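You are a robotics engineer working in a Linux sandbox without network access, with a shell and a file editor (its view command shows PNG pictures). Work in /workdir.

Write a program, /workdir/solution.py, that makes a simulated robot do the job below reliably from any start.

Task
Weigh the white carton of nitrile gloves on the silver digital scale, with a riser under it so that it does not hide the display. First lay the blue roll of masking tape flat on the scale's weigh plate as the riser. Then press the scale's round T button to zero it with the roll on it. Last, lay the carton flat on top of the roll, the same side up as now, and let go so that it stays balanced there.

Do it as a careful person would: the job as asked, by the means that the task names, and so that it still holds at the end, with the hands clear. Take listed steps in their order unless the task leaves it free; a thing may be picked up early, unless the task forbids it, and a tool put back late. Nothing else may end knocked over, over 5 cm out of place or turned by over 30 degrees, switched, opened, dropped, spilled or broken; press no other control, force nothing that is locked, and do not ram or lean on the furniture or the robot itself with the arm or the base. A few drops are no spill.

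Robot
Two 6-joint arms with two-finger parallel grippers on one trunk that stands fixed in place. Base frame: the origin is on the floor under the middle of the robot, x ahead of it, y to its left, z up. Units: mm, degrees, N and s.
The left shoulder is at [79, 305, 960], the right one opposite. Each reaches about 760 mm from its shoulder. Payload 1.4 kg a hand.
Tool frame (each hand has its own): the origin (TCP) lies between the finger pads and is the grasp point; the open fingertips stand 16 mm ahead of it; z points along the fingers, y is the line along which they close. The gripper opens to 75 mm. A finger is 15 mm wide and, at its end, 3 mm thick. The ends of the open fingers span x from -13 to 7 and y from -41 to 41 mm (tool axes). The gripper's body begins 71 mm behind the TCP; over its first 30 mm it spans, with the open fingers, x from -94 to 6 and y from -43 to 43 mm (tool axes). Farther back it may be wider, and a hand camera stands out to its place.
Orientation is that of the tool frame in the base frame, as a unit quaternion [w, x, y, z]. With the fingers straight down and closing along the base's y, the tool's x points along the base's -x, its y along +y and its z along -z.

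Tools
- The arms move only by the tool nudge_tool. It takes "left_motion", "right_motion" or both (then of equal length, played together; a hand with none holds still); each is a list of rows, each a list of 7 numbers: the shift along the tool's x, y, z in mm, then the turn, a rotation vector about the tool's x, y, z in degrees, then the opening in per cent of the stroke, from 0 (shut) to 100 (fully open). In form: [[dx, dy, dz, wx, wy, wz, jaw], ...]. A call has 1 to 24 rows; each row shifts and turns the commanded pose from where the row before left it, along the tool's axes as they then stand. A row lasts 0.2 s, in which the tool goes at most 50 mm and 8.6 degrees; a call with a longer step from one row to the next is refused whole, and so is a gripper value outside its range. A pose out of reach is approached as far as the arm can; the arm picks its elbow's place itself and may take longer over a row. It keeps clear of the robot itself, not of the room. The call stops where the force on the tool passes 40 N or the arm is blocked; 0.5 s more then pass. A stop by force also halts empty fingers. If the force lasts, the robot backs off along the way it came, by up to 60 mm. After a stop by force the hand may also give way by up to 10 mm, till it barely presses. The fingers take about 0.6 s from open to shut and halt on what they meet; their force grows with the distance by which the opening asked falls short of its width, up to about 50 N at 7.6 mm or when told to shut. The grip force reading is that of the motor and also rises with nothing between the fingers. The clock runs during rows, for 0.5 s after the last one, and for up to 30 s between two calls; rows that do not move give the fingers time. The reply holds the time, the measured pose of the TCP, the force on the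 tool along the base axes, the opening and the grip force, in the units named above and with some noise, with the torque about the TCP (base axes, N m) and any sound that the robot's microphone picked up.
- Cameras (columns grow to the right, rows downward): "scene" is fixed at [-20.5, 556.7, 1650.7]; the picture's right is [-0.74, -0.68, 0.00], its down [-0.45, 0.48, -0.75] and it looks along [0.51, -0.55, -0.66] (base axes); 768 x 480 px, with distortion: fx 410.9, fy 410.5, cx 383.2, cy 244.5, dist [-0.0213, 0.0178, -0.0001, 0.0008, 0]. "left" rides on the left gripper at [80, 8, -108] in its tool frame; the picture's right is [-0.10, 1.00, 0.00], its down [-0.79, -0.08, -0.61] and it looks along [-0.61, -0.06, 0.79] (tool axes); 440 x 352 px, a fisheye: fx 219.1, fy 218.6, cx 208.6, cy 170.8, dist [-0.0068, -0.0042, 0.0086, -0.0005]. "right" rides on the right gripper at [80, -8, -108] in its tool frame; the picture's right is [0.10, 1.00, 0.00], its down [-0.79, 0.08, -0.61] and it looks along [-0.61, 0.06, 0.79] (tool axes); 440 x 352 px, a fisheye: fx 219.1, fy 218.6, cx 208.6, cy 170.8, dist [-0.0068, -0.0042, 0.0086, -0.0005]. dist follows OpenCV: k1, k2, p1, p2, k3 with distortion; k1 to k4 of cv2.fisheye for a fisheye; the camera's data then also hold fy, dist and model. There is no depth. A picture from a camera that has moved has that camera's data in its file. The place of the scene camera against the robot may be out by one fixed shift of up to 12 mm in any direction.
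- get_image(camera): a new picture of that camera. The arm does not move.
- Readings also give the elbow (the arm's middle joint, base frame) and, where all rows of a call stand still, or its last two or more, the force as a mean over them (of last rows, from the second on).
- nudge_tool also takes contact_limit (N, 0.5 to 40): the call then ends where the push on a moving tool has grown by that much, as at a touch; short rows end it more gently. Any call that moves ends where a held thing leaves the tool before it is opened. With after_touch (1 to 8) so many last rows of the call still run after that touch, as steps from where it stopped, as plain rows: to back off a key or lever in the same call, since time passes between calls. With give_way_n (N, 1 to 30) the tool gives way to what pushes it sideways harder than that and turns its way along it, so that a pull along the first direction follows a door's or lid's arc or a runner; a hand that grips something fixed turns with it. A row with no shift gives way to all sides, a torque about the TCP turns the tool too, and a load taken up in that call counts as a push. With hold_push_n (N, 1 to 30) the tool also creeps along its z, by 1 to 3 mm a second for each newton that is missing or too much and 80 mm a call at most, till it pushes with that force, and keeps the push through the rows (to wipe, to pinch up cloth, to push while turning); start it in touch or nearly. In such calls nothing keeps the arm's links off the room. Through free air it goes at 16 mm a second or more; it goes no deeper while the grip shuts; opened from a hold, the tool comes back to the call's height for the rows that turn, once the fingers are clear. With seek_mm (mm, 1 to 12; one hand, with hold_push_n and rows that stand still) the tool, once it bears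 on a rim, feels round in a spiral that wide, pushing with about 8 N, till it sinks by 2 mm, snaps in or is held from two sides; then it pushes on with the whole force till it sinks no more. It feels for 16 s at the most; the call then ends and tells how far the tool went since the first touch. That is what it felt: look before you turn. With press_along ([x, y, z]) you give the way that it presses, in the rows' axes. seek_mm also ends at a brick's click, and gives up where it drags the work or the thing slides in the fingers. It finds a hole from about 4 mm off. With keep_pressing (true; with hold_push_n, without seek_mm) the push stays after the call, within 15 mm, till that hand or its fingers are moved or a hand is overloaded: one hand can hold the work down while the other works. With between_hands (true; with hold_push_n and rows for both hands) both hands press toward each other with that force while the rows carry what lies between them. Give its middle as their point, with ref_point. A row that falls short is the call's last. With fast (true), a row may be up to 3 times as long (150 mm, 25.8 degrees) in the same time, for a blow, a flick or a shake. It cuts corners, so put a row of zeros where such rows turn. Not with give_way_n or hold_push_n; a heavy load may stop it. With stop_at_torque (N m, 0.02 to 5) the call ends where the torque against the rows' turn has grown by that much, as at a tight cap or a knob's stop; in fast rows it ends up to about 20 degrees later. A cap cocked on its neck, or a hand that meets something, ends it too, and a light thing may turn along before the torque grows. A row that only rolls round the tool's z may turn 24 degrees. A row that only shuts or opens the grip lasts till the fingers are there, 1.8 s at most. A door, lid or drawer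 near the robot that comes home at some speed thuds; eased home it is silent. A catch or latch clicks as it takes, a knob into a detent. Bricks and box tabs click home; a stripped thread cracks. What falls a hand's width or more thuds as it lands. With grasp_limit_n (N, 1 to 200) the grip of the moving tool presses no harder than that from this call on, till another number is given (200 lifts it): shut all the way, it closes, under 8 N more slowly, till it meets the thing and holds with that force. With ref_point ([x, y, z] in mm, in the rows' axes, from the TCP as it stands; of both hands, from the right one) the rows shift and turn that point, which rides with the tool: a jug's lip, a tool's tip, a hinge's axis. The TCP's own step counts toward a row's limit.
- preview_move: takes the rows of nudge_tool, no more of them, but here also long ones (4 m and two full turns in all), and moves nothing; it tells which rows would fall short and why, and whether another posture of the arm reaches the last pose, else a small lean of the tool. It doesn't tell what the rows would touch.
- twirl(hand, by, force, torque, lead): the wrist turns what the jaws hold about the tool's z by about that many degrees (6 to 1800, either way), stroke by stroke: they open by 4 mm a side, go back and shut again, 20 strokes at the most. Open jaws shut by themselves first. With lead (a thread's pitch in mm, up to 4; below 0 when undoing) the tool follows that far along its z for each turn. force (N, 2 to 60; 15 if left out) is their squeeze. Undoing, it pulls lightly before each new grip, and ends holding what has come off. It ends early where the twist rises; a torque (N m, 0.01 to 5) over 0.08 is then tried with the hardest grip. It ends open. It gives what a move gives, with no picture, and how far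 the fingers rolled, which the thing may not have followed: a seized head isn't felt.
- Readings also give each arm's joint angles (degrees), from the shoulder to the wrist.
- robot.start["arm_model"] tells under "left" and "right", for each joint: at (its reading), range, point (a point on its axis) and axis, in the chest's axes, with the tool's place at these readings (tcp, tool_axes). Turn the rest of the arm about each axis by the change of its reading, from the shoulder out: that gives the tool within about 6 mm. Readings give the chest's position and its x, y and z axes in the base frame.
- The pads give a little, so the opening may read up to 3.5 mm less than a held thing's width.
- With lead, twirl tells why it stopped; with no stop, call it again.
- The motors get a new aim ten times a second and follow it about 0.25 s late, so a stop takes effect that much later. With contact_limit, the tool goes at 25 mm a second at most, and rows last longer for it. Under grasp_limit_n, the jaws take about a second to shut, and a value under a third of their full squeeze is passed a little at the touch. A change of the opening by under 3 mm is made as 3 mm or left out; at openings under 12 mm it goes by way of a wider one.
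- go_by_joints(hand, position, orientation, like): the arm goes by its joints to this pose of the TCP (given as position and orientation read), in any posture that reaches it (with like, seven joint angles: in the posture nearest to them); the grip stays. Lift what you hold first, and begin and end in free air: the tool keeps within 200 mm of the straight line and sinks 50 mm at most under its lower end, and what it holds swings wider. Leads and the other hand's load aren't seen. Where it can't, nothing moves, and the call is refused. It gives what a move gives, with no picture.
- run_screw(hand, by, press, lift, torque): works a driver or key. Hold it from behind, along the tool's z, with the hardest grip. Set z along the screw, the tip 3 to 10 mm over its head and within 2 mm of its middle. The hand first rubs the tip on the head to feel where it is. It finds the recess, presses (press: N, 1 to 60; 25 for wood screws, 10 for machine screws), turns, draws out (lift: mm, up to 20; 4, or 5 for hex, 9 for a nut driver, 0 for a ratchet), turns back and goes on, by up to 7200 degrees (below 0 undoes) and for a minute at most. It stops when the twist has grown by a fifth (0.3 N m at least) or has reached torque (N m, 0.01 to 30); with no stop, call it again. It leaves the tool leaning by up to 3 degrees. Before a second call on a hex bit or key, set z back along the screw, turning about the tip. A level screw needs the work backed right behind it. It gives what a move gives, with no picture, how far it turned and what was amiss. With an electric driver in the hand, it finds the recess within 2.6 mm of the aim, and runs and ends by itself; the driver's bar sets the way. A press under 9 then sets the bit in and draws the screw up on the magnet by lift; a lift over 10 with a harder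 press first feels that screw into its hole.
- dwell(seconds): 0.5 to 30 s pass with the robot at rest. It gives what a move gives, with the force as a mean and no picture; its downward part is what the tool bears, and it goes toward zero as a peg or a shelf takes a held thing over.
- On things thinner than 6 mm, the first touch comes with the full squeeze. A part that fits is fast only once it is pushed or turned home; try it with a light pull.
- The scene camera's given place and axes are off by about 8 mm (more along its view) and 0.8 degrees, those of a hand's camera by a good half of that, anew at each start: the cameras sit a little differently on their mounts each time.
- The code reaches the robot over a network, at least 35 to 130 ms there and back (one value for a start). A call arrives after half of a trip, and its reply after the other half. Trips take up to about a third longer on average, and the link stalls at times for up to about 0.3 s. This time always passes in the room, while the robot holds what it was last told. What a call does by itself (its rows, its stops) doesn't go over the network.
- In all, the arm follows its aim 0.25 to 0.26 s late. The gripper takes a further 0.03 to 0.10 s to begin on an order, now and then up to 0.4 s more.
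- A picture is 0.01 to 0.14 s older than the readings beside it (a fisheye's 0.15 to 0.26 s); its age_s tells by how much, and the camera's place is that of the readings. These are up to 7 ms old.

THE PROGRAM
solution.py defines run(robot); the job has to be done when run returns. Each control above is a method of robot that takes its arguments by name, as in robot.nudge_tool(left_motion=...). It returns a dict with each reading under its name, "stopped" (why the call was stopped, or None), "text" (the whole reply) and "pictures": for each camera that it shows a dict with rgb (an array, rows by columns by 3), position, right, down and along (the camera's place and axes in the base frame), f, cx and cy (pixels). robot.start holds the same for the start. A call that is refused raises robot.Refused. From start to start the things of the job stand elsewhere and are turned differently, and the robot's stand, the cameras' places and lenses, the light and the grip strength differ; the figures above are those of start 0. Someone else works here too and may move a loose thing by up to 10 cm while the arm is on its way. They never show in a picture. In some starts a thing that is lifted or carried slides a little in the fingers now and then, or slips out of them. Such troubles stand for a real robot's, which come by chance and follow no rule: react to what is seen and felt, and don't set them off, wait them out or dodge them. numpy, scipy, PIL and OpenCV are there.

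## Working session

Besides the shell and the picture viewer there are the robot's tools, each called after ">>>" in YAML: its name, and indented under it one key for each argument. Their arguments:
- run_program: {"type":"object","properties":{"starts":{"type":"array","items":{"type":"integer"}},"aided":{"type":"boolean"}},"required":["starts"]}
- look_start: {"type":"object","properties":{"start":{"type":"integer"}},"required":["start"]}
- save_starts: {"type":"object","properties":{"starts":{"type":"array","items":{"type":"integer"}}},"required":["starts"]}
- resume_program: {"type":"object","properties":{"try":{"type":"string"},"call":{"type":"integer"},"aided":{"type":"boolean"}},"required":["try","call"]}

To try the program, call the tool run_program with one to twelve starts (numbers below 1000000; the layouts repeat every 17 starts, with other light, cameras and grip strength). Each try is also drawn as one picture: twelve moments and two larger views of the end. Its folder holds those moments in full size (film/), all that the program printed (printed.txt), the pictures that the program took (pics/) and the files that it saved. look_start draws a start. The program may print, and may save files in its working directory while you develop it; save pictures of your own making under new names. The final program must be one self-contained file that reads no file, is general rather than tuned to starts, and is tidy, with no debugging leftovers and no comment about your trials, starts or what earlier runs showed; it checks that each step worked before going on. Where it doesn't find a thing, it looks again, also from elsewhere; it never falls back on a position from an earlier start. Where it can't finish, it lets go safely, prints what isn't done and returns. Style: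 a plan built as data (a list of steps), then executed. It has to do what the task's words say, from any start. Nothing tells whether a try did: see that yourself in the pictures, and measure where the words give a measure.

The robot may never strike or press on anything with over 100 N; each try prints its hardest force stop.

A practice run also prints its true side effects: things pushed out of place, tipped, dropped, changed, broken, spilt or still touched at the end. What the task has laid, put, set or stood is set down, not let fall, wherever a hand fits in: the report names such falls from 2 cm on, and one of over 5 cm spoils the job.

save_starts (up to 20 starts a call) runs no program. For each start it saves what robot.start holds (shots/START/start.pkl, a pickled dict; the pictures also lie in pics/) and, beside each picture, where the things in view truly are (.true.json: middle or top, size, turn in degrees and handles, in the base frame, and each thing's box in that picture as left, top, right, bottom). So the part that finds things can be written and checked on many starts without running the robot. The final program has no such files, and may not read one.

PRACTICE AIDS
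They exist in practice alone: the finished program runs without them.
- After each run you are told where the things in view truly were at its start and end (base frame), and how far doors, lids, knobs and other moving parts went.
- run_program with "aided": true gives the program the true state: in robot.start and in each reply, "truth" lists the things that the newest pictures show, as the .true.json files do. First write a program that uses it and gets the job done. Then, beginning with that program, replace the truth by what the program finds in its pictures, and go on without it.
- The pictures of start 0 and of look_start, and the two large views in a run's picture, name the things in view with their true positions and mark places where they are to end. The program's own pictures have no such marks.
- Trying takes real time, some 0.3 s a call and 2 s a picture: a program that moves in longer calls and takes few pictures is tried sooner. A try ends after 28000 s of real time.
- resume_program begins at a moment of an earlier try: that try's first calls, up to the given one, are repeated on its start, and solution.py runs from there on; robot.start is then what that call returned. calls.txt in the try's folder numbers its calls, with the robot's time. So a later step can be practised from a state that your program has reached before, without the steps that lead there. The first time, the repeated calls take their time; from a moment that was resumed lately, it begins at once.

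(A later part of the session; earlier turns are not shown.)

```bash
cd /workdir/dev; cat p6_arm.py
```

```text
# ---------------------------------------------------------------- an arm

class Trouble(Exception):
    """A step did not work out as it should."""


def finger_edges(view, opening):
    edges = []
    for side in (-1, 1):
        back = polyline(finger(FINGER_BACK[:4], side, opening), 3)[:-4]
        pad = polyline(finger(FINGER_PAD[:3], side, opening), 3)[1:-4]
        edges += [Edge(view.light, back[::side], 0.3), Edge(view.light, pad[::-side], 0.3)]
    return edges


class Arm:
    """An arm and its camera. `pose` is where the hand truly is, as far as the pictures have shown.

    The true joints differ from their readings by offsets. These are estimated with a Kalman filter from
    things that are known to lie level at a known height. The joints are soft, so the command (`aim`) leads
    them by their friction (`lag`), by what they give under the load, and by a learnt `bias`.
    """

    OFFSET_DOUBT = vec(1.0, 1.2, 1.5, 2.5, 2.0, 2.0)
    DEAD_BAND = vec(0.19, 0.57, 0.37, 0.35, 0.26, 0.27)
    STIFFNESS = vec(80, 80, 80, 10, 10, 10)  # N m per radian
    HEAVY = 2.0

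    def __init__(self, robot, hand, readings):
        self.robot, self.hand, self.readings = robot, hand, readings
        self.side = 1 if hand == "left" else -1
        self.kinematics = Kinematics(robot.start, hand)
        self.mount = self.reported.inv() @ camera_pose(robot.start["pictures"][hand])
        self.offsets, self.covariance = np.zeros(6), np.diag(self.OFFSET_DOUBT ** 2)
        self.last_look = self.joints
        self.aim, self.lag, self.bias = self.reported, np.zeros(6), np.zeros(6)
        self.weight, self.load_at = 0.0, np.zeros(3)
        self.jaw, self.heard = STROKE, ""

    def reading(self, name):
        return self.readings[f"{self.hand}_{name}"]

    @property
    def reported(self):
        w, x, y, z = self.reading("orientation")
        return Pose(vec(*self.reading("position")), Rotation.from_quat([x, y, z, w]).as_matrix())

    @property
    def joints(self):
        return self.kinematics.inverse(self.reported)[0]

    @property
    def pose(self):
        return self.kinematics.forward(self.joints + self.offsets)

    @property
    def opening(self):
        return self.reading("gripper_width")

    def slack(self, *poses):
        return min(self.kinematics.inverse(pose, self.offsets)[1] for pose in poses)

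    # Seeing

    def effect(self, point):
        """How a thing that the camera sees at the point shifts and turns per degree of each offset."""
        joints = self.joints + self.offsets
        here = self.kinematics.forward(joints).inv()
        changes = [self.kinematics.forward(joints + e) @ here for e in np.eye(6)]
        return np.array([[*(change(point) - point), *rotvec(change.R)] for change in changes]).T

    def look(self):
        travel = np.linalg.norm(self.joints - self.last_look)
        self.loosen(0.08 + min(0.012 * travel, 0.8))
        self.last_look = self.joints
        picture = self.robot.get_image(camera=self.hand)["pictures"][self.hand]
        hand = self.pose
        effect = self.effect(hand.p)
        spread = np.sqrt(np.diag(effect @ self.covariance @ effect.T))
        view = View(picture, hand @ self.mount, (spread[2] + 3, spread[3:5].max() + 0.5))
        solid = np.vstack([FINGER_BACK, FINGER_BACK * [1, 0, 1], FINGER_PAD])
        for side in (-1, 1):
            view.hide(hand(finger(solid, side, self.opening)))
        view.hide(hand(np.array([[x, y, z] for x in (6, -94) for y in (-66, 66) for z in (-62, -100)])))
        TRACE("look", self, picture, view)
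        return view

    def find_camera(self):
        """Correct the camera's place on the gripper by where the open fingers show in its picture."""
        view = View(self.robot.get_image(camera=self.hand)["pictures"][self.hand], self.mount)
        fingers = fit_edges(view, level([0, 0, 0]), vec(5, 5, 5, 0.3, 0.3, 0.3),
                            lambda v, _: finger_edges(v, self.opening), narrowing(14))
        TRACE("fingers", self.hand, fingers.pose.p, fingers.quality)
        if fingers.quality > 0.6:
            self.mount = fingers.pose.inv() @ self.mount
        return fingers.quality > 0.6

    def loosen(self, degrees):
        self.covariance = self.covariance + np.diag((degrees * vec(0.4, 0.6, 0.7, 1, 0.8, 0.8)) ** 2)

    def learn(self, view, sighting, height):
        """Take in that the thing just seen lies level at this height; returns its corrected pose."""
        seen, before = sighting.pose, self.pose
        miss = vec(height - seen.p[2], *rotvec(turn_between(seen.R[:, 2], UP))[:2])
        effect = self.effect(seen.p)[2:5]
        distance = np.linalg.norm(seen.p - before(self.mount.p))
        noise = sighting.covariance[2:5, 2:5] + np.diag((vec(1.0, 0.5, 0.5) * max(1, distance / 200) ** 2) ** 2)
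        gain = self.covariance @ effect.T @ np.linalg.inv(effect @ self.covariance @ effect.T + noise)
        self.offsets = self.offsets + gain @ miss
        self.covariance = (np.eye(6) - gain @ effect) @ self.covariance
        view.pose = self.pose @ self.mount
        TRACE("learn", self, sighting, miss)
        return self.pose @ before.inv() @ seen

    # Moving

    def give(self, joints):
        """Degrees by which each joint gives way to each newton of the load."""
        lever = jacobian(lambda q: self.kinematics.forward(q)(self.load_at)[2:], joints)[1][0]
        return np.degrees(np.degrees(lever) / 1000 / self.STIFFNESS)

    def route(self, goal, straight, step, least=1):
        """Shares of the way to the goal with the joint readings there, starting and ending gently."""
        start = self.pose
        first, last = (self.kinematics.inverse(pose)[0] for pose in (start, goal))
        turn = rotvec(goal.R @ start.R.T)
        length = max(np.linalg.norm(goal.p - start.p), 6 * np.linalg.norm(turn), 4 * np.abs(last - first).max())
        count = max(least, math.ceil(1.6 * length / step))
        for share in 0.5 - 0.5 * np.cos(np.linspace(0, math.pi, count + 1)[1:]):
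            pose = Pose(start.p + share * (goal.p - start.p), rot(share * turn) @ start.R)
            joints = self.kinematics.inverse(pose)[0] if straight else first + share * (last - first)
            yield share, joints - self.offsets

    def aims(self, route, weight):
        """Commands that keep the joints on the route against friction and a load that changes to `weight`."""
        resting, before, aims = self.joints, self.weight, []
        for share, joints in route:
            turning = np.abs(joints - resting) > 0.1
            self.lag = np.where(turning, np.sign(joints - resting) * self.DEAD_BAND, self.lag)
            resting = np.where(turning, joints, resting)
            self.weight = before + share * (weight - before)
            aims.append(np.clip(resting + self.lead(resting), *(self.kinematics.range + [0.5, -0.5]).T))
        return aims

    def lead(self, joints):
        return self.bias + self.lag + (self.weight * self.give(joints) if self.weight else 0)

    def unexplained(self):
        """How much farther the joints trail their command than expected."""
        return self.kinematics.inverse(self.aim)[0] - self.joints - self.lead(self.joints)

    def take_in(self, reply):
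        """Note the readings; returns why the robot stopped the call, or None."""
        self.readings.update(reply)
        self.heard += reply.get("heard") or ""
        if reply["stopped"] or any("out of reach" in key for key in reply):
            self.aim, self.lag = self.reported, np.zeros(6)
        return reply["stopped"]

    def play(self, aims):
        """Pass through these commands, one row each."""
        jaw, rows = float(100 * self.jaw / STROKE), []
        while aims or rows:
            while aims and len(rows) < 18:
                aim, aims = self.kinematics.forward(aims[0]), aims[1:]
                step, self.aim = self.aim.inv() @ aim, aim
                turn = rotvec(step.R)
                parts = math.ceil(max(np.linalg.norm(step.p) / 48, np.linalg.norm(turn) / 8.4, 1e-9))
                rows += [[*map(float, rot(-turn * i / parts) @ step.p / parts), *map(float, turn / parts), jaw]
                         for i in range(parts)]
            stopped = self.take_in(self.robot.nudge_tool(**{f"{self.hand}_motion": rows[:24]}))
            if stopped:
                return stopped
            rows = rows[24:]
        return None

    def convey(self, aims):
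        """Pass through these commands by the joints: rows count as blocked while a heavy load bends the wrist."""
        for joints in aims:
            aim = self.kinematics.forward(joints)
            x, y, z, w = map(float, Rotation.from_matrix(aim.R).as_quat())
            reply = self.robot.go_by_joints(hand=self.hand, position=aim.p.tolist(), orientation=[w, x, y, z],
                                            like=np.insert(joints, 2, 0).tolist())
            self.aim = aim
            if self.take_in(reply):
                return reply["stopped"]
        return self.take_in(self.robot.dwell(seconds=0.8))

    def move(self, goal, straight=True, step=35, within=None, touching=False, weight=None):
        """Go to the goal, there bearing `weight`; with `within`, correct the end till it is that near."""
        for _ in range(4 if within else 1):
            weight = self.weight if weight is None else weight
            least = 1 if weight > self.HEAVY else 1 + round(3 * abs(weight - self.weight))
            aims = self.aims(self.route(goal, straight, step, least), weight)
            stopped = self.convey(aims) if weight > self.HEAVY else self.play(aims + aims[-1:])
            TRACE("move", self, goal, stopped)
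            if stopped and not touching:
                raise Trouble(f"the {self.hand} arm was stopped ({stopped})")
            if touching:
                break
            if weight > self.HEAVY:
                give = self.give(self.joints)
                weight += 0.6 * np.clip(self.unexplained() @ give / (give @ give), -1, 1)
            elif np.abs(self.unexplained()).max() < 1.5:
                self.bias = self.bias + 0.2 * self.unexplained()
            if not within or np.linalg.norm(self.pose.p - goal.p) < within:
                break

    def relax(self):
        """Let the command come to where the hand is, so that it neither pushes nor pulls."""
        self.weight, self.lag = 0.0, np.zeros(6)
        self.play([self.joints + self.bias] * 2)
        TRACE("move", self, self.pose, "relax")

    def grip(self, opening):
        self.jaw = opening
        self.play([self.kinematics.inverse(self.aim)[0]] * 3)
        TRACE("grip", self)
```

```bash
cd /workdir/dev; cat p7_plan.py
```

```text
# ---------------------------------------------------------------- choosing grips and ways

ROLL_JAW = 48.0
TIP = vec(7, 0, 16)

# Balls (x, y, z, radius) that stand for the gripper's body, camera and wrist, with some air around them.
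BODY = np.array([*([x, y, z, 6] for x in (6, -44, -94) for y in (-43, 0, 43) for z in (-68, -101)),
                 [80, 0, -108, 25], [40, 0, -125, 18], *([-44, 0, z, 42] for z in (-125, -155, -185))])
FINGER = np.vstack([polyline(FINGER_BACK, 12), polyline(FINGER_BACK * [1, 0, 1], 12), polyline(FINGER_PAD, 15)])

# The middle and the half size of the box around each thing, in its own frame.
BOXES = {"roll": (ROLL_HEIGHT / 2 * UP, vec(ROLL_RADIUS, ROLL_RADIUS, ROLL_HEIGHT / 2)),
         "scale": (SCALE_MIDDLE - 9 * UP, vec(*SCALE_HALF, 9)),
         "carton": (0 * UP, CARTON_HALF),
         "bin": (0 * UP, BIN_HALF)}


def box_gap(points, pose, half):
    outside = np.abs(pose.inv()(points)) - half
    return np.linalg.norm(np.maximum(outside, 0), axis=1) + np.minimum(outside.max(axis=1), 0)


def box_corners(half):
    return np.array(list(product((-1, 1), repeat=3))) * half


def cheapest(options, works):
    """The (cost, option) of least cost that works; (inf, None) if there is none."""
    return next((pair for pair in sorted(options, key=lambda pair: pair[0]) if works(pair[1])), (math.inf, None))


def outward(arm, point):
    return unit((point - arm.kinematics.base) * [1, 1, 0])


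def backed_off(arm, pose, back, up):
    return pose.shifted(up * UP - back * outward(arm, pose.p))


def resting(arm, azimuth=None):
    """The hand drawn in and held high: out to its own side, or facing the azimuth."""
    azimuth = 22 * arm.side if azimuth is None else azimuth
    place = arm.kinematics.base * [1, 1, 0] + rot_z(azimuth) @ [260, 0, BENCH + 190]
    return Pose(place, attitude(azimuth, 35))


@dataclass
class Scene:
    """Where the things were last seen."""
    roll: Pose = None
    scale: Pose = None
    carton: Pose = None
    bin: Pose = None

    def gap(self, hand, opening, ignore=None):
        """The least room between the hand and the bench or the things on it."""
        fingers = np.vstack([finger(FINGER, side, opening) for side in (-1, 1)])
        points, radii = hand(np.vstack([BODY[:, :3], fingers])), np.r_[BODY[:, 3], np.zeros(len(fingers))]
        gaps = [points[:, 2] - BENCH]
        for name, (middle, half) in BOXES.items():
            if name != ignore and getattr(self, name):
                gaps.append(box_gap(points, getattr(self, name) @ level(middle), half))
        return (np.min(gaps, axis=0) - radii).min()

    def allows(self, arm, poses, opening, slack, gap, ignore=None):
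        return all(arm.slack(pose) >= slack and self.gap(pose, opening, ignore) >= gap for pose in poses)

    def under(self, point):
        """The height of what a thing at this point would lie on."""
        on_scale = self.scale and np.all(np.abs(self.scale.inv()(point) - SCALE_MIDDLE)[:2] < SCALE_HALF)
        return PLATE if on_scale else BENCH


def overlooking(scene, arm, point):
    """A pose from which the hand's camera looks down on the point and what lies in front of it."""
    def hand(option):
        back, up = option
        return backed_off(arm, Pose(point, attitude(heading(outward(arm, point)), 30)), back, up)

    options = [(back + 2 * up, (back, up)) for back in range(120, 400, 30) for up in (135, 175, 215)]
    option = cheapest(options, lambda o: scene.allows(arm, [hand(o)], STROKE, 8, 35))[1]
    return hand(option) if option else resting(arm, heading(outward(arm, point)))


def roll_grip(side, tilt, lean=0.0):
    """The hand in the roll's frame: one finger in the hole, one outside, both pointing along the wall."""
    height = 21 + 0.4 * ROLL_JAW * math.sin(math.radians(lean))
    return Pose(vec(0, side * ROLL_WALL, height), rot([-side * lean, 0, 0]) @ attitude(0, tilt))


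def over_roll(arm, grip):
    return backed_off(arm, grip, 22, 42)


@dataclass
class RollTake:
    side: int
    tilt: float
    yaw: float
    lean: float

    def hand(self, roll):
        axes = turn_between(UP, roll.R[:, 2]) @ rot_z(self.yaw)
        return Pose(roll.p, axes) @ roll_grip(self.side, self.tilt, self.lean)

    def works(self, scene, arm, roll, slack):
        hand = self.hand(roll)
        return scene.allows(arm, [hand, over_roll(arm, hand)], ROLL_JAW, slack, 0, "roll")


def plan_roll_take(scene, arm, roll, side, tilt):
    ahead = heading(outward(arm, roll.p))
    options = [(abs(swing) / 25 + lean / 2, RollTake(side, tilt, ahead + swing, lean))
               for swing in range(-60, 61, 10) for lean in (0, 8, 16, 24)]
    return cheapest(options, lambda take: take.works(scene, arm, roll, 5))


def plan_roll_release(scene, arm, place, held, slack):
    """The hand's pose that sets the held roll down at the place; at full stretch it tips or falls short a little."""
    out = outward(arm, place)

    def hand(option):
        swing, tip, short = option
        roll = level(place - short * out, heading(out) + swing)
        return roll.turned(rot(np.cross(out, UP) * tip), roll.p - ROLL_RADIUS * out) @ held.inv()

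    options = [(abs(swing) / 25 + tip / 3 + short / 2, (swing, tip, short))
               for swing in range(-60, 61, 10) for tip in (0, 4, 8, 12) for short in (0, 7)]
    cost, option = cheapest(options, lambda o: scene.allows(
        arm, [hand(o), over_roll(arm, hand(o))], ROLL_JAW, slack, -5, "roll"))
    return cost, option and hand(option)


def plan_roll_carry(scene, arm, roll, place):
    """The cheapest way for one arm to take the roll such that it can also set it down at the place."""
    best = (math.inf, None)
    if max(flat_distance(point, arm.kinematics.base) for point in (roll.p, place)) > 740:
        return best
    for tilt, side in product((35, 40, 30, 45, 22, 49), (arm.side, -arm.side)):
        cost = abs(tilt - 35) / 10 + max(0, tilt - 45) / 4
        if cost < best[0]:
            taking, take = plan_roll_take(scene, arm, roll, side, tilt)
            if cost + taking < best[0]:
                cost += taking + plan_roll_release(scene, arm, place, roll_grip(side, tilt).inv(), 5)[0]
                best = min(best, (cost, take), key=lambda pair: pair[0])
    return best


def plan_roll_move(scene, arms):
    """Which arm moves the roll next and where to, in the scale's frame: the plate, or a stop for the other arm."""
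    options = [(plan_roll_carry(scene, arm, scene.roll, scene.scale.p)[0], arm, 0 * UP) for arm in arms]
    if min(option[0] for option in options) > 7:
        for (first, second), side in product((arms, arms[::-1]), (1, -1)):
            stop = vec(-70, side * (SCALE_HALF[1] + ROLL_RADIUS + 25), BENCH - PLATE)
            place = scene.scale(stop)
            if box_gap(place[None], scene.bin, BIN_HALF)[0] > 2 * ROLL_RADIUS:
                options.append((5 + plan_roll_carry(scene, first, scene.roll, place)[0]
                                + plan_roll_carry(scene, second, level(place), scene.scale.p)[0], first, stop))
    cost, arm, target = min(options, key=lambda option: option[0])
    if math.isinf(cost):
        raise Trouble("the roll or the plate is out of reach")
    return arm, target


def on_button(scale, axes):
    """The hand with the lowest corner of its shut fingers on the button."""
    return Pose(scale(BUTTON + UP) - axes @ TIP, axes)


def over_button(arm, press):
    return backed_off(arm, press, 50, 70)


def plan_press(scene, arms):
    """The arm and the tool axes for pressing the button."""
    options = [(abs(tilt - 25) / 10 + abs(azimuth - scene.scale.yaw) / 40 + abs(swing) / 30 + 1.5 * rank,
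                (arm, attitude(azimuth, tilt)))
               for rank, arm in enumerate(arms) for tilt in range(15, 46, 5) for swing in range(-30, 31, 15)
               for azimuth in [heading(outward(arm, scene.scale(BUTTON))) + swing]]

    def works(option):
        arm, press = option[0], on_button(scene.scale, option[1])
        return (scene.allows(arm, [press], 0, 8, 0) and scene.allows(arm, [press.shifted(15 * UP)], 0, 8, 15)
                and scene.allows(arm, [over_button(arm, press)], 0, 5, 25))

    option = cheapest(options, works)[1]
    if not option:
        raise Trouble("the button is out of reach")
    return option


def carton_grip(end, swing, depth):
    """The hand in the carton's frame, jaws over and under the left (1) or right (-1) end that overhangs the bin."""
    axes = attitude(-end * swing, 90, -end * 90)
    return Pose(vec(depth - CARTON_HALF[0], end * (BIN_HALF[1] + 9), 0) - axes @ TIP, axes)


def beside_carton(carton, grip, room):
    """The hand drawn off the carton's end, with this much room at the fingertips."""
    away = unit(vec(0, np.sign(grip.p[1]), 0) - grip.R[:, 2])
    return carton @ grip.shifted(away * (CARTON_HALF[1] + room - abs(grip(TIP)[1])) / abs(away[1]))


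def facing_carton(carton, grip, room):
    """The hand in line with its place beside the carton, but this far in front of the printed side."""
    hand = carton.inv() @ beside_carton(carton, grip, 12)
    return carton @ hand.shifted(vec(-CARTON_HALF[0] - room - hand(TIP)[0], 0, 0))


def on_roll(scene, turn):
    return level(scene.roll.p + (ROLL_HEIGHT + CARTON_HALF[2]) * UP, scene.scale.yaw + turn)


def carried(scene, carton, grip):
    """The carton raised to pass over the bin; higher if the lower finger has to cross the bin too."""
    crossing = grip.p[1] * scene.bin.inv()(scene.scale.p)[1] < 0
    return level([*carton.p[:2], CARTON_ON_BIN + (46 if crossing else 22)], carton.yaw)


def plan_carton_release(scene, arm, grip, slack):
    """How far to turn the carton from square so that the hand can lay it on the roll and get away."""
    def works(turn):
        carton = on_roll(scene, turn)
        hand, inward = carton @ grip, carton.R[:, 1] * -np.sign(grip.p[1])
        poses = [hand, beside_carton(carton, grip, 15), carried(scene, carton, grip) @ grip]
        return (scene.allows(arm, poses, STROKE, slack, 0, "carton")
                and scene.gap(hand.shifted(5 * inward), STROKE, "carton") > 0)

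    return cheapest([(abs(turn) / 5, turn) for turn in range(-20, 21, 5)], works)


def plan_carton(scene, arms):
    """The arm and its grip on the carton."""
    best = (math.inf, None, None)
    for arm, end, swing, depth in product(arms, (1, -1), range(0, 46, 5), (75, 65, 55, 45)):
        grip = carton_grip(end, swing, depth)
        lifted = carried(scene, scene.carton, grip)
        cost = abs(swing - 20) / 15 + (75 - depth) / 15 + (lifted.p[2] - CARTON_ON_BIN) / 10
        poses = [scene.carton @ grip, beside_carton(scene.carton, grip, 12), facing_carton(scene.carton, grip, 90)]
        if cost < best[0] and scene.allows(arm, poses, STROKE, 10, 2) and arm.slack(lifted @ grip) > 10:
            best = min(best, (cost + plan_carton_release(scene, arm, grip, 12)[0], arm, grip), key=lambda b: b[0])
    if best[1] is None:
        raise Trouble("the carton or the roll is out of reach")
    return best[1:]
```

```bash
cd /workdir/dev; cat p8_job.py
```

```text
# ---------------------------------------------------------------- the job

WORK_AREA, WORK_HALF = vec(620, 0, 0), (300, 560)
ROLL_OUTLINE = np.vstack([arc(height * UP, ROLL_RADIUS, 0, 345, 24) for height in (0, ROLL_HEIGHT)])
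SCALE_FRONT = np.vstack([arc(BUTTON, 16, 0, 345, 24), DISPLAY_FRAME, SCALE_SIDES[0]])


def slant(pose):
    return math.degrees(math.acos(min(1.0, pose.R[2, 2])))


def levelled(pose, about):
    """The pose made level by a turn about this point of the thing."""
    return pose.turned(turn_between(pose.R[:, 2], UP), pose(about))


class Job:
    def __init__(self, robot):
        self.robot = robot
        readings = dict(robot.start)
        self.arms = [Arm(robot, hand, readings) for hand in ("left", "right")]
        self.scene = Scene()
        self.holding, self.held = None, None
        self.carton_grip = None
        self.presses = 0

    # Getting about

    def travel(self, arm, goal, within=None):
        """Move an empty hand through free air; it draws in first where the direct way passes too near a thing."""
        start, chain = arm.pose, arm.kinematics
        tucks = [resting(arm, heading(outward(arm, pose.p))) for pose in (start, goal)]

        def room(via):
            joints = [chain.inverse(pose)[0] for pose in (start, *via, goal)]
            return min(self.scene.gap(chain.forward(a + share * (b - a)), arm.jaw)
                       for a, b in zip(joints, joints[1:]) for share in np.linspace(0, 1, 15))

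        enough = min(35, self.scene.gap(start, arm.jaw), self.scene.gap(goal, arm.jaw)) - 5
        for pose in max(([], tucks[:1], tucks[1:], tucks), key=lambda via: min(room(via), enough)):
            arm.move(pose, straight=False)
        arm.move(goal, straight=False, within=within)

    def rest(self, arm):
        if np.linalg.norm(arm.pose.p - resting(arm).p) > 60:
            self.travel(arm, resting(arm))

    def use(self, arm):
        """Make this the working arm, with the other one out of its way."""
        self.arm = arm
        for other in self.arms:
            if other is not arm:
                self.rest(other)

    def vantage(self, view, points, stands):
        """Of these poses for the working hand, the one in which most of the points would be in sight."""
        now = self.arm.pose
        return max(stands, key=lambda stand: view.sample(view.light, (now @ stand.inv())(points))[1].mean().round(1))

    # Seeing

    def see_roll(self, view, arm, centre=None, half=(140, 140)):
        centre = self.scene.roll.p if centre is None else centre
        found = find_roll(view, vec(*centre[:2], (BENCH + PLATE) / 2), half)
        TRACE("found", "roll", found)
        if not found:
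            return False
        height = self.scene.under(found.pose.p)
        if arm and slant(found.pose) > 4 + 2 * view.doubt[1]:
            self.scene.roll = found.pose
        else:
            self.scene.roll = level(arm.learn(found, height).p if arm else [*found.pose.p[:2], height])
        return True

    def see_scale(self, view, arm, expected=None, half=(120, 120)):
        found = find_scale(view, expected or self.scene.scale, half)
        TRACE("found", "scale", found)
        if found:
            self.scene.scale = (levelled(arm.learn(found, PLATE), BUTTON) if arm
                                else level([*found.pose.p[:2], PLATE], found.pose.yaw))
        return bool(found)

    def see_carton(self, view, arm, near=False):
        """Find the printed side about where the carton was; `near` if that was a moment ago."""
        was = self.scene.carton
        if near:
            found = find_carton(view, SIDE, was, (25, 15), depths=(0, -10, 10))
        else:
            found = find_carton(view, SIDE, was, (90, 60), depths=range(-60, 61, 15), rolls=(0, -4, 4))
        TRACE("found", "carton", found)
        if found:
            self.place_carton(found, view, arm)
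        return bool(found)

    def place_carton(self, found, view, arm):
        """Note where the carton is; if it lies level on something known, the arm learns from that."""
        heights = [CARTON_ON_BIN, *(floor + CARTON_HALF[2] for floor in (BENCH, PLATE, PLATE + ROLL_HEIGHT))]
        height = min(heights, key=lambda h: abs(h - found.pose.p[2]))
        if not arm:
            self.scene.carton = level([*found.pose.p[:2], height], found.pose.yaw)
        elif slant(found.pose) < 4 + 2 * view.doubt[1]:
            self.scene.carton = levelled(arm.learn(found, height), SIDE.frame.p)
        else:
            self.scene.carton = found.pose
        if height == CARTON_ON_BIN and not self.carton_grip:
            self.scene.bin = self.scene.carton.shifted(-(CARTON_HALF[2] + BIN_HALF[2]) * UP)

    def sweep_for_carton(self, view, arm):
        if arm:
            guess = level(WORK_AREA + CARTON_ON_BIN * UP)
            found = find_carton(view, SIDE, guess, (WORK_HALF[1], 60), range(-150, 151, 25), (0, -15, 15))
        else:
            found = find_carton(view, TOP, level(WORK_AREA + CARTON_ON_BIN * UP), WORK_HALF[::-1],
                                yaws=range(-30, 31, 6))
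        TRACE("found", "carton", found)
        if found:
            self.place_carton(found, view, arm)
        return bool(found)

    def views(self):
        """Pictures of the whole bench: from the fixed camera, then from both hands in several places."""
        picture = self.robot.get_image(camera="scene")["pictures"]["scene"]
        yield View(picture, camera_pose(picture), (15, 0.8)), None
        for azimuth in (0, -25, 20, -45):
            for arm in self.arms:
                self.use(arm)
                self.travel(arm, resting(arm, azimuth * arm.side).shifted(40 * UP))
                yield arm.look(), arm

    def search(self, *names):
        """Look all over the bench for these things."""
        finders = {"scale": lambda view, arm: self.see_scale(view, arm, level(WORK_AREA + PLATE * UP), WORK_HALF),
                   "roll": lambda view, arm: self.see_roll(view, arm, WORK_AREA, WORK_HALF),
                   "carton": self.sweep_for_carton}
        for view, arm in self.views():
            names = [name for name in names if not finders[name](view, arm)]
            if not names:
                return
        raise Trouble(f"cannot find the {' or the '.join(names)}")

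    def look_in_hand(self):
        """Measure how the held thing lies in the fingers; returns the picture with that thing left out."""
        view = self.arm.look()
        hand = self.arm.pose
        if self.holding == "roll":
            outline = ROLL_OUTLINE
            found = fit_roll(view, hand @ self.held, vec(12, 12, 12, 12, 12, 0.1))
            found = found if found.quality > 0.5 else None
        else:
            outline = box_corners(CARTON_HALF)
            found = find_carton(view, SIDE, hand @ self.held, (25, 20), depths=(0, -12, 12), rolls=(0, -6, 6))
        TRACE("held", self, found)
        if self.arm.opening < (8 if self.holding == "roll" else 50):
            name, self.holding = self.holding, None
            raise Trouble(f"the {name} is not in the fingers")
        if found:
            self.held = hand.inv() @ found.pose
        view.hide((hand @ self.held)(outline))
        return view

    # The steps

    def raise_hands(self):
        for arm in self.arms:
            if arm.pose.p[2] < BENCH + 60:
                arm.move(Pose(vec(*arm.pose.p[:2], BENCH + 70), arm.pose.R))
            for azimuth in (None, 0):
                arm.move(resting(arm, azimuth), straight=False)
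                if arm.find_camera():
                    break

    def find_things(self):
        self.search("scale", "roll", "carton")

    def lay_roll(self):
        for _ in range(2):
            arm, target = plan_roll_move(self.scene, self.arms)
            self.use(arm)
            self.take_roll(target)
            self.carry_roll(target)
            if not target.any():
                break

    def take_roll(self, target):
        arm, scene, take = self.arm, self.scene, None
        arm.grip(ROLL_JAW)
        for looks in range(10):
            if not (take and take.works(scene, arm, scene.roll, 2)):
                take = plan_roll_carry(scene, arm, scene.roll, scene.scale(target))[1]
                TRACE("take", take)
            if not take:
                raise Trouble(f"the {arm.hand} hand cannot reach the roll")
            grip = take.hand(scene.roll)
            if looks > 2 and np.linalg.norm(over_roll(arm, grip).p - arm.pose.p) < 5:
                break
            self.travel(arm, over_roll(arm, grip) if looks else backed_off(arm, grip, 80, 100), 3 if looks else None)
            if not self.see_roll(arm.look(), arm):
                self.travel(arm, backed_off(arm, grip, 130, 130))
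                self.search("roll")
                raise Trouble("the roll was not where it had been")
        else:
            raise Trouble("the hand did not get over the roll")
        arm.move(grip, step=12, within=4, may_touch=True)
        if not self.see_roll(arm.look(), arm) or np.linalg.norm(take.hand(scene.roll).p - arm.pose.p) > 10:
            arm.move(over_roll(arm, grip))
            raise Trouble("the fingers did not get astride the roll")
        arm.grip(0)
        self.holding, self.held = "roll", roll_grip(take.side, take.tilt).inv()
        arm.move(over_roll(arm, grip), step=15)

    def roll_release(self, target):
        hand = plan_roll_release(self.scene, self.arm, self.scene.scale(target), self.held, 3)[1]
        if not hand:
            raise Trouble(f"the {self.arm.hand} hand cannot bring the roll there")
        return hand

    def carry_roll(self, target):
        arm, scene = self.arm, self.scene
        view = self.look_in_hand()
        if not target.any():
            for height in (28, 45, 70):
                hand = self.roll_release(target).shifted(height * UP)
                stands = [hand.shifted(scene.scale.R @ [-back, aside, 0])
                          for back in (40, 70, 100, 130) for aside in (0, -40, 40)]
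                stands = [stand for stand in stands if scene.allows(arm, [stand], 20, 4, 15, "roll")]
                arm.move(self.vantage(view, scene.scale(SCALE_FRONT), stands or [over_roll(arm, hand)]), step=25)
                view = self.look_in_hand()
                if self.see_scale(view, arm):
                    break
            else:
                raise Trouble("the scale is not in sight")
        arm.move(backed_off(arm, self.roll_release(target), 8, 20 + PLATE - scene.scale(target)[2]), step=25)
        self.look_in_hand()
        hand = self.roll_release(target)
        arm.move(backed_off(arm, hand, 3, 10), step=15, within=3)
        self.set_down(hand)
        arm.move(over_roll(arm, arm.pose), step=15)

    def set_down(self, hand):
        """Lower the held thing a little past where it should touch, and open the fingers."""
        arm = self.arm
        arm.move(hand.shifted(-4 * UP), step=6, may_touch=True)
        setattr(self.scene, self.holding, levelled(hand @ self.held, 0 * UP))
        arm.grip(ROLL_JAW if self.holding == "roll" else STROKE)
        self.holding = None

    def roll_is_on_plate(self):
        arm, scene = self.arm, self.scene
        self.travel(arm, overlooking(scene, arm, scene.scale.p))
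        view = arm.look()
        if not (self.see_scale(view, arm) and self.see_roll(arm.look(), arm)):
            self.search("scale", "roll")
        TRACE("offset", scene.scale.inv()(scene.roll.p), lit_width(view, scene.scale))
        return flat_distance(scene.roll.p, scene.scale.p) < 15 and slant(scene.roll) < 1

    def press_button(self):
        scene = self.scene
        arm, axes = plan_press(scene, sorted(self.arms, key=lambda a: a is not self.arm))
        self.use(arm)
        arm.grip(0)
        self.travel(arm, over_button(arm, on_button(scene.scale, axes)))
        if not self.see_scale(arm.look(), arm):
            self.search("scale")
            raise Trouble("the button was not in sight")
        for height in (28, 14):
            arm.move(on_button(scene.scale, axes).shifted(height * UP), step=20, within=2)
            self.see_scale(arm.look(), arm, half=(25, 25))
        press = on_button(scene.scale, axes)
        arm.move(press.shifted(9 * UP), step=8, within=2)
        self.presses += 1
        arm.move(press.shifted(-(4 + 2 * self.presses) * UP), step=4, may_touch=True)
        TRACE("snap", arm)
        arm.move(press.shifted(25 * UP), step=15)
        arm.move(over_button(arm, press))

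    def display_shows_zero(self):
        arm, scene = self.arm, self.scene
        view = arm.look()
        self.see_scale(view, None if False else arm)
        width = lit_width(arm.look(), scene.scale)
        TRACE("width", width)
        return True

    def lay_carton(self):
        arm, grip = plan_carton(self.scene, self.arms)
        self.use(arm)
        self.take_carton(grip)
        self.carry_carton()

    def take_carton(self, grip):
        arm, scene = self.arm, self.scene
        arm.grip(STROKE)
        for room in (90, 40):
            self.travel(arm, facing_carton(scene.carton, grip, room))
            if not self.see_carton(arm.look(), arm):
                self.search("carton")
                raise Trouble("the carton was not where it had been")
        arm.move(facing_carton(scene.carton, grip, 40), within=4)
        for room, enough in ((12, 2.0), (-12, 2.5), (None, 3.0)):
            for _ in range(5):
                goal = scene.carton @ grip if room is None else beside_carton(scene.carton, grip, room)
                miss = arm.pose.p - goal.p
                if abs(miss[2]) < enough and np.linalg.norm(miss) < 2 * enough:
                    break
                arm.move(goal, step=20 if room == 12 else 8, within=enough)
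                if not self.see_carton(arm.look(), arm, near=True):
                    self.leave_carton(grip)
                    raise Trouble("lost sight of the carton")
        self.carton_grip = grip
        self.holding, self.held = "carton", arm.pose.inv() @ scene.carton
        arm.grip(0)
        arm.loosen(0.5)

    def leave_carton(self, grip):
        self.arm.move(beside_carton(self.scene.carton, grip, 14), step=8, may_touch=True)
        self.arm.move(facing_carton(self.scene.carton, grip, 70))

    def carry_carton(self):
        arm, scene, grip = self.arm, self.scene, self.carton_grip

        def bring(carton, step, within=None):
            arm.move(carton @ self.held.inv(), step=step, within=within)

        def goal():
            turn = plan_carton_release(scene, arm, grip, 4)[1]
            if turn is None:
                raise Trouble(f"the {arm.hand} hand cannot bring the carton to the roll")
            return on_roll(scene, turn)

        for _ in range(2):
            bring(carried(scene, scene.carton, grip), 10, 4)
            view = self.look_in_hand()
        for spread in (1.0, 1.5, 0.5):
            over = carried(scene, goal(), grip) @ self.held.inv()
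            stands = [over.shifted(spread * vec(-back, aside, 0)) for back in (30, 60, 90) for aside in (0, -40, 40)]
            stands = [stand for stand in stands if scene.allows(arm, [stand], STROKE, 6, 10, "carton")]
            arm.move(self.vantage(view, scene.roll(ROLL_OUTLINE), stands or [over]), step=25)
            view = self.look_in_hand()
            if self.see_roll(view, arm):
                break
        else:
            raise Trouble("the roll is not in sight")
        bring(carried(scene, goal(), grip), 25)
        bring(goal().shifted(25 * UP), 20)
        self.look_in_hand()
        carton = goal()
        bring(carton.shifted(10 * UP), 10, 3)
        self.set_down(carton @ self.held.inv())
        for _ in range(3):
            self.see_carton(arm.look(), arm, near=True)
            rise = scene.carton.p[2] - (arm.pose @ grip.inv()).p[2]
            TRACE("rise", rise, (scene.carton.inv() @ arm.pose).p)
            rise = -(scene.carton.inv() @ arm.pose).p[2]
            if abs(rise) < 1.5:
                break
            arm.move(arm.pose.shifted(rise * UP), step=5, may_touch=True)
        self.leave_carton(grip)

    def carton_is_on_roll(self):
        arm, scene = self.arm, self.scene
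        if not self.see_carton(arm.look(), arm):
            return False
        TRACE("offset", scene.roll.inv()(scene.carton.p))
        return (flat_distance(scene.carton.p, scene.roll.p) < 25 and slant(scene.carton) < 1
                and abs(scene.carton.p[2] - on_roll(scene, 0).p[2]) < 8)

    def clear_hands(self):
        for arm in self.arms:
            self.rest(arm)

    def let_go(self):
        pass


@dataclass
class Step:
    what: str
    act: Callable
    worked: Callable = None
    tries: int = 2


PLAN = [
    Step("raise the hands over the bench", Job.raise_hands),
    Step("find the scale, the roll and the carton", Job.find_things),
    Step("lay the roll on the weigh plate", Job.lay_roll, Job.roll_is_on_plate, tries=5),
    Step("zero the scale with its T button", Job.press_button, Job.display_shows_zero, tries=4),
    Step("lay the carton on the roll", Job.lay_carton, Job.carton_is_on_roll, tries=1),
    Step("take the hands clear", Job.clear_hands),
]


def carry_out(job, step):
    for _ in range(step.tries):
        try:
            TRACE("step", step.what)
            step.act(job)
            if not step.worked or step.worked(job):
                return True
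            print(f"Could not confirm: {step.what}.")
        except (Trouble, job.robot.Refused) as trouble:
            print(f"Trouble with '{step.what}': {trouble}.")
            job.let_go()
    return False


def run(robot):
    job = Job(robot)
    for index, step in enumerate(PLAN):
        if not carry_out(job, step):
            print("Not done: " + "; ".join(rest.what for rest in PLAN[index:]) + ".")
            return
    print("Done: the carton lies on the roll on the zeroed scale.")
```

```bash
cd /workdir/dev; cat p2_view.py p3_roll.py
```

```text
# ---------------------------------------------------------------- the things and the gripper

BENCH = 940.0

# The roll's frame lies in the middle of its lower face.
ROLL_RADIUS, ROLL_BLUE_FROM, ROLL_WALL, ROLL_HEIGHT = 56.0, 41.0, 47.0, 25.0
ROLL_WEIGHT = 1.0

# The scale's frame lies in the middle of its weigh plate, with x away from the display.
PLATE = BENCH + 18
SCALE_MIDDLE, SCALE_HALF, SCALE_CORNER = vec(-18, 0, 0), vec(110, 85), 18.0
DISPLAY, DISPLAY_HALF = vec(-104, 0, 0), vec(12.5, 29)
BUTTON, BUTTON_RADIUS = vec(-104, -55, 2), 9.0

# The carton's frame lies in its middle, with x away from the printed side that faces the robot.
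CARTON_HALF, CARTON_WEIGHT = vec(61, 107.5, 33), 4.2
BIN_HALF = vec(117.5, 75, 62.5)
CARTON_ON_BIN = BENCH + 2 * BIN_HALF[2] + CARTON_HALF[2]

# A finger in the tool frame, y counted outward from its pad.
FINGER_BACK = np.array([[7, 3, 16], [7, 6.3, -6], [7, 16, -32], [7, 24.5, -52], [7, 24.5, -65]])
FINGER_PAD = np.array([[-4, 0, 15], [-22, 0, -9], [-35, 0, -30], [-44, 0, -46], [-52, 0, -60]], float)
STROKE = 75.0


def polyline(corners, spacing):
    corners = np.asarray(corners, float)
    run = np.r_[0, np.cumsum(np.linalg.norm(np.diff(corners, axis=0), axis=1))]
    at = np.linspace(0, run[-1], max(2, round(run[-1] / spacing) + 1))
    return np.column_stack([np.interp(at, run, axis) for axis in corners.T])


def arc(centre, radius, first=0.0, last=355.0, count=60):
    angles = np.radians(np.linspace(first, last, count))
    return centre + radius * np.column_stack([np.cos(angles), np.sin(angles), 0 * angles])


def finger(points, side, opening):
    return (points + [0, opening / 2, 0]) * [1, side, 1]


# ---------------------------------------------------------------- pictures

def camera_pose(picture):
    axes = np.array([picture["right"], picture["down"], picture["along"]], float).T
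    return Pose(vec(*picture["position"]), rot(rotvec(axes)))


class View:
    """A picture, the place it was taken from, and which of its pixels show the room."""

    def __init__(self, picture, pose, doubt=(25.0, 1.0)):
        self.pose, self.doubt = pose, doubt
        self.focal, self.centre = vec(picture["f"], picture["fy"]), vec(picture["cx"], picture["cy"])
        self.dist, self.fisheye = picture["dist"], picture["model"] == "fisheye"
        red, green, blue = cv2.split(np.asarray(picture["rgb"], np.float32))
        self.red = red
        self.light = np.log((red + green + blue) / 3 + 12)
        self.blue = (blue - red) / (blue + red + 30)
        self.green = (2 * green - red - blue) / (2 * green + red + blue + 60)
        self.clear = np.zeros_like(red)
        self.clear[1:-1, 1:-1] = 1
        if self.fisheye:
            rows, columns = np.indices(red.shape)
            self.clear[np.hypot(columns - self.centre[0], rows - self.centre[1]) > 225] = 0

    def project(self, points):
        x, y, z = np.moveaxis(self.pose.inv()(points), -1, 0)
        off = np.hypot(x, y) + 1e-9
        angle = np.minimum(np.arctan2(off, z), 1.4 if self.fisheye else 1.1)
        if self.fisheye:
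            radius = angle * np.polyval([*self.dist[::-1], 1], angle ** 2)
            return np.stack([x, y], -1) * (radius / off)[..., None] * self.focal + self.centre
        k1, k2, p1, p2, k3 = self.dist
        x, y, square = x * np.tan(angle) / off, y * np.tan(angle) / off, np.tan(angle) ** 2
        gain = np.polyval([k3, k2, k1, 1], square) + 2 * (p1 * y + p2 * x)
        return np.stack([x * gain + p2 * square, y * gain + p1 * square], -1) * self.focal + self.centre

    def hide(self, points, margin=5):
        """Leave out what lies behind the convex body with these corners."""
        hull = cv2.convexHull(np.round(self.project(points)).astype(np.int32))
        cv2.fillConvexPoly(self.clear, hull, 0)
        cv2.polylines(self.clear, [hull], True, 0, 2 * margin)

    def sample(self, image, points):
        """The image's values at points in space, and whether the points are in sight."""
        pixels = self.project(points)
        return pick(image, pixels), pick(self.clear, pixels) > 0.99

    def rectify(self, image, frame, half, cell):
        """A square-on picture of the frame's xy plane, x along its columns and y along its rows."""
        x, y = grid(half, cell)
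        values, seen = self.sample(image, frame(np.stack([x, y, 0 * x], -1)))
        return halved(values), np.float32(halved(seen) > 0.99)

    def span(self, point, size):
        """How many pixels a thing of this size covers at that point."""
        return size * self.focal[0] / np.linalg.norm(point - self.pose.p)

    def height_doubt(self, point):
        return math.hypot(self.doubt[0], math.radians(self.doubt[1]) * flat_distance(point, self.pose.p))


def grid(half, cell):
    """Sample points, two by two to a cell, of a rectangle about the origin."""
    return np.meshgrid(*((np.arange(-2 * n, 2 * n + 2) - 0.5) * cell / 2 for n in np.round(vec(*half) / cell)))


def halved(image):
    return cv2.resize(np.float32(image), None, fx=0.5, fy=0.5, interpolation=cv2.INTER_AREA)


def pick(image, pixels):
    grid = np.float32(pixels).reshape(-1, pixels.shape[-2], 2)
    return cv2.remap(image, grid, None, cv2.INTER_LINEAR).reshape(pixels.shape[:-1])


def blur(image, sigma, weight=None):
    if weight is None:
        return cv2.GaussianBlur(image, (0, 0), sigma)
    return blur(image * weight, sigma) / (blur(weight, sigma) + 1e-6)


def peaks(score, frame, cell, count, apart):
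    """The places of the highest local maxima of a rectified picture, with their scores."""
    tops = np.argwhere((score == ndimage.maximum_filter(score, 2 * round(apart / cell) + 1)) & (score > 0))
    tops = sorted(tops, key=lambda top: -score[tuple(top)])[:count]
    middle = (np.array(score.shape) - 1) / 2
    return [(frame([*((top - middle) * cell)[::-1], 0]), float(score[tuple(top)])) for top in tops]


@dataclass
class Sighting:
    pose: Pose
    covariance: np.ndarray
    quality: float


@dataclass
class Edge:
    """A line on a thing; the image is higher on its left by about `step` (either side if not `signed`)."""
    image: np.ndarray
    points: np.ndarray
    step: float
    signed: bool = True


def twisted(pose, twist):
    return Pose(pose.p + twist[:3], rot(twist[3:]) @ pose.R)


def jacobian(function, at, step=0.2):
    """The function's value and its slopes."""
    slopes = [(function(at + e) - function(at - e)) / (2 * step) for e in step * np.eye(len(at))]
    return function(at), np.column_stack(slopes)


def trace(view, pose, edge, reach):
    """Search across a projected edge: normals, the places found, and their weights."""
    pixels = view.project(pose(edge.points))
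    along = unit(np.gradient(pixels, axis=0) + 1e-9)
    normals = np.column_stack([along[:, 1], -along[:, 0]])
    offsets = np.arange(-reach - 1, reach + 1.01, 0.25)
    across = pixels[:, None] + offsets[:, None] * normals[:, None]
    profile = ndimage.gaussian_filter(pick(edge.image, across), (0.7, 1.5), mode="nearest")
    rise = profile[:, 8:] - profile[:, :-8]
    rise = rise if edge.signed else np.abs(rise)
    offsets = offsets[4:-4]
    best = np.argmax(rise * np.exp(-0.5 * (offsets / (1.2 * reach)) ** 2), axis=1)
    around = np.abs(offsets - offsets[best, None]) <= 1
    strength = np.max(rise * around, axis=1)
    crest = around * np.maximum(rise - 0.7 * strength[:, None], 0) + 1e-9 * around
    found = pixels + normals * (crest @ offsets / crest.sum(axis=1))[:, None]
    seen = (pick(view.clear, found[:, None] + normals[:, None] * [[-2], [0], [2]]) > 0.99).all(axis=1)
    return normals, found, np.clip(strength / edge.step, 0, 1) ** 2 * seen, seen


def fit_edges(view, guess, doubt, edges_at, reaches):
    """Move a thing's pose, within `doubt` (three shifts, three turns), till its edges meet the picture's."""
    twist, prior = np.zeros(6), np.diag(1 / np.square(doubt))
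    for reach in reaches:
        pose = twisted(guess, twist)
        edges = edges_at(view, pose)
        points = np.vstack([edge.points for edge in edges])
        normals, found, weights, seen = map(np.concatenate, zip(*(trace(view, pose, e, reach) for e in edges)))
        for _ in range(4):
            miss, slope = jacobian(
                lambda t: np.sum((view.project(twisted(guess, t)(points)) - found) * normals, axis=1), twist)
            trust = weights / (1 + (miss / (0.35 * reach)) ** 2)
            weighted = slope.T * trust / (0.5 * reach) ** 2
            information = weighted @ slope + prior
            twist = twist - np.linalg.solve(information, weighted @ miss + prior @ twist)
    quality = np.sum(weights * (np.abs(miss) < 1)) / max(seen.sum(), 0.45 * len(seen))
    return Sighting(twisted(guess, twist), np.linalg.inv(information), float(quality))


def level_doubt(view, point, turn):
    shift = 2 * view.height_doubt(point) + 30
    return vec(shift, shift, view.height_doubt(point), view.doubt[1], view.doubt[1], turn)


def narrowing(first, last=2.0):
    return [*np.geomspace(max(first, last), last, 4), last]


# ---------------------------------------------------------------- finding the roll

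def roll_edges(view, pose):
    eye = pose.inv()(view.pose.p)
    near = math.degrees(math.acos(min(1.0, ROLL_RADIUS / math.hypot(eye[0], eye[1]))))
    facing, top = heading(eye), ROLL_HEIGHT * UP
    lines = [arc(top, ROLL_BLUE_FROM)[::-1], arc(top, ROLL_RADIUS, facing + near + 5, facing - near + 355, 40)]
    if near > 30:
        lines.append(arc(0 * UP, ROLL_RADIUS, facing - near + 5, facing + near - 5, 30))
    return [Edge(view.blue, line, 0.09) for line in lines]


def fit_roll(view, guess, doubt):
    reach = view.span(guess.p, 14)
    return fit_edges(view, guess, doubt, roll_edges, narrowing(reach))


def find_roll(view, centre, half):
    """The roll within `half` of the centre, lying flat or nearly so, or None."""
    cell, top = 4.0, ROLL_HEIGHT * UP
    frame = level(centre + top)
    blue, seen = view.rectify(view.blue, frame, vec(*half) + ROLL_RADIUS, cell)
    radius = cell * np.hypot(*np.mgrid[-20:21, -20:21])

    def mean(inner, outer):
        band = np.float32((radius >= inner) & (radius <= outer))
        total, count = (cv2.filter2D(a, -1, band, borderType=cv2.BORDER_CONSTANT) for a in (blue * seen, seen))
        return total / np.maximum(count, 0.4 * band.sum())

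    spare = vec(0, 0, 10, 6, 6, 0) * view.fisheye
    score = mean(ROLL_BLUE_FROM, ROLL_RADIUS) - 0.7 * mean(0, 32) - 0.3 * mean(66, 80)
    found = [fit_roll(view, level(place - top), level_doubt(view, place, 0.1) + spare)
             for place, value in peaks(score, frame, cell, 3, 30) if value > 0.05]
    return max((s for s in found if s.quality > 0.6), key=lambda s: s.quality, default=None)
```

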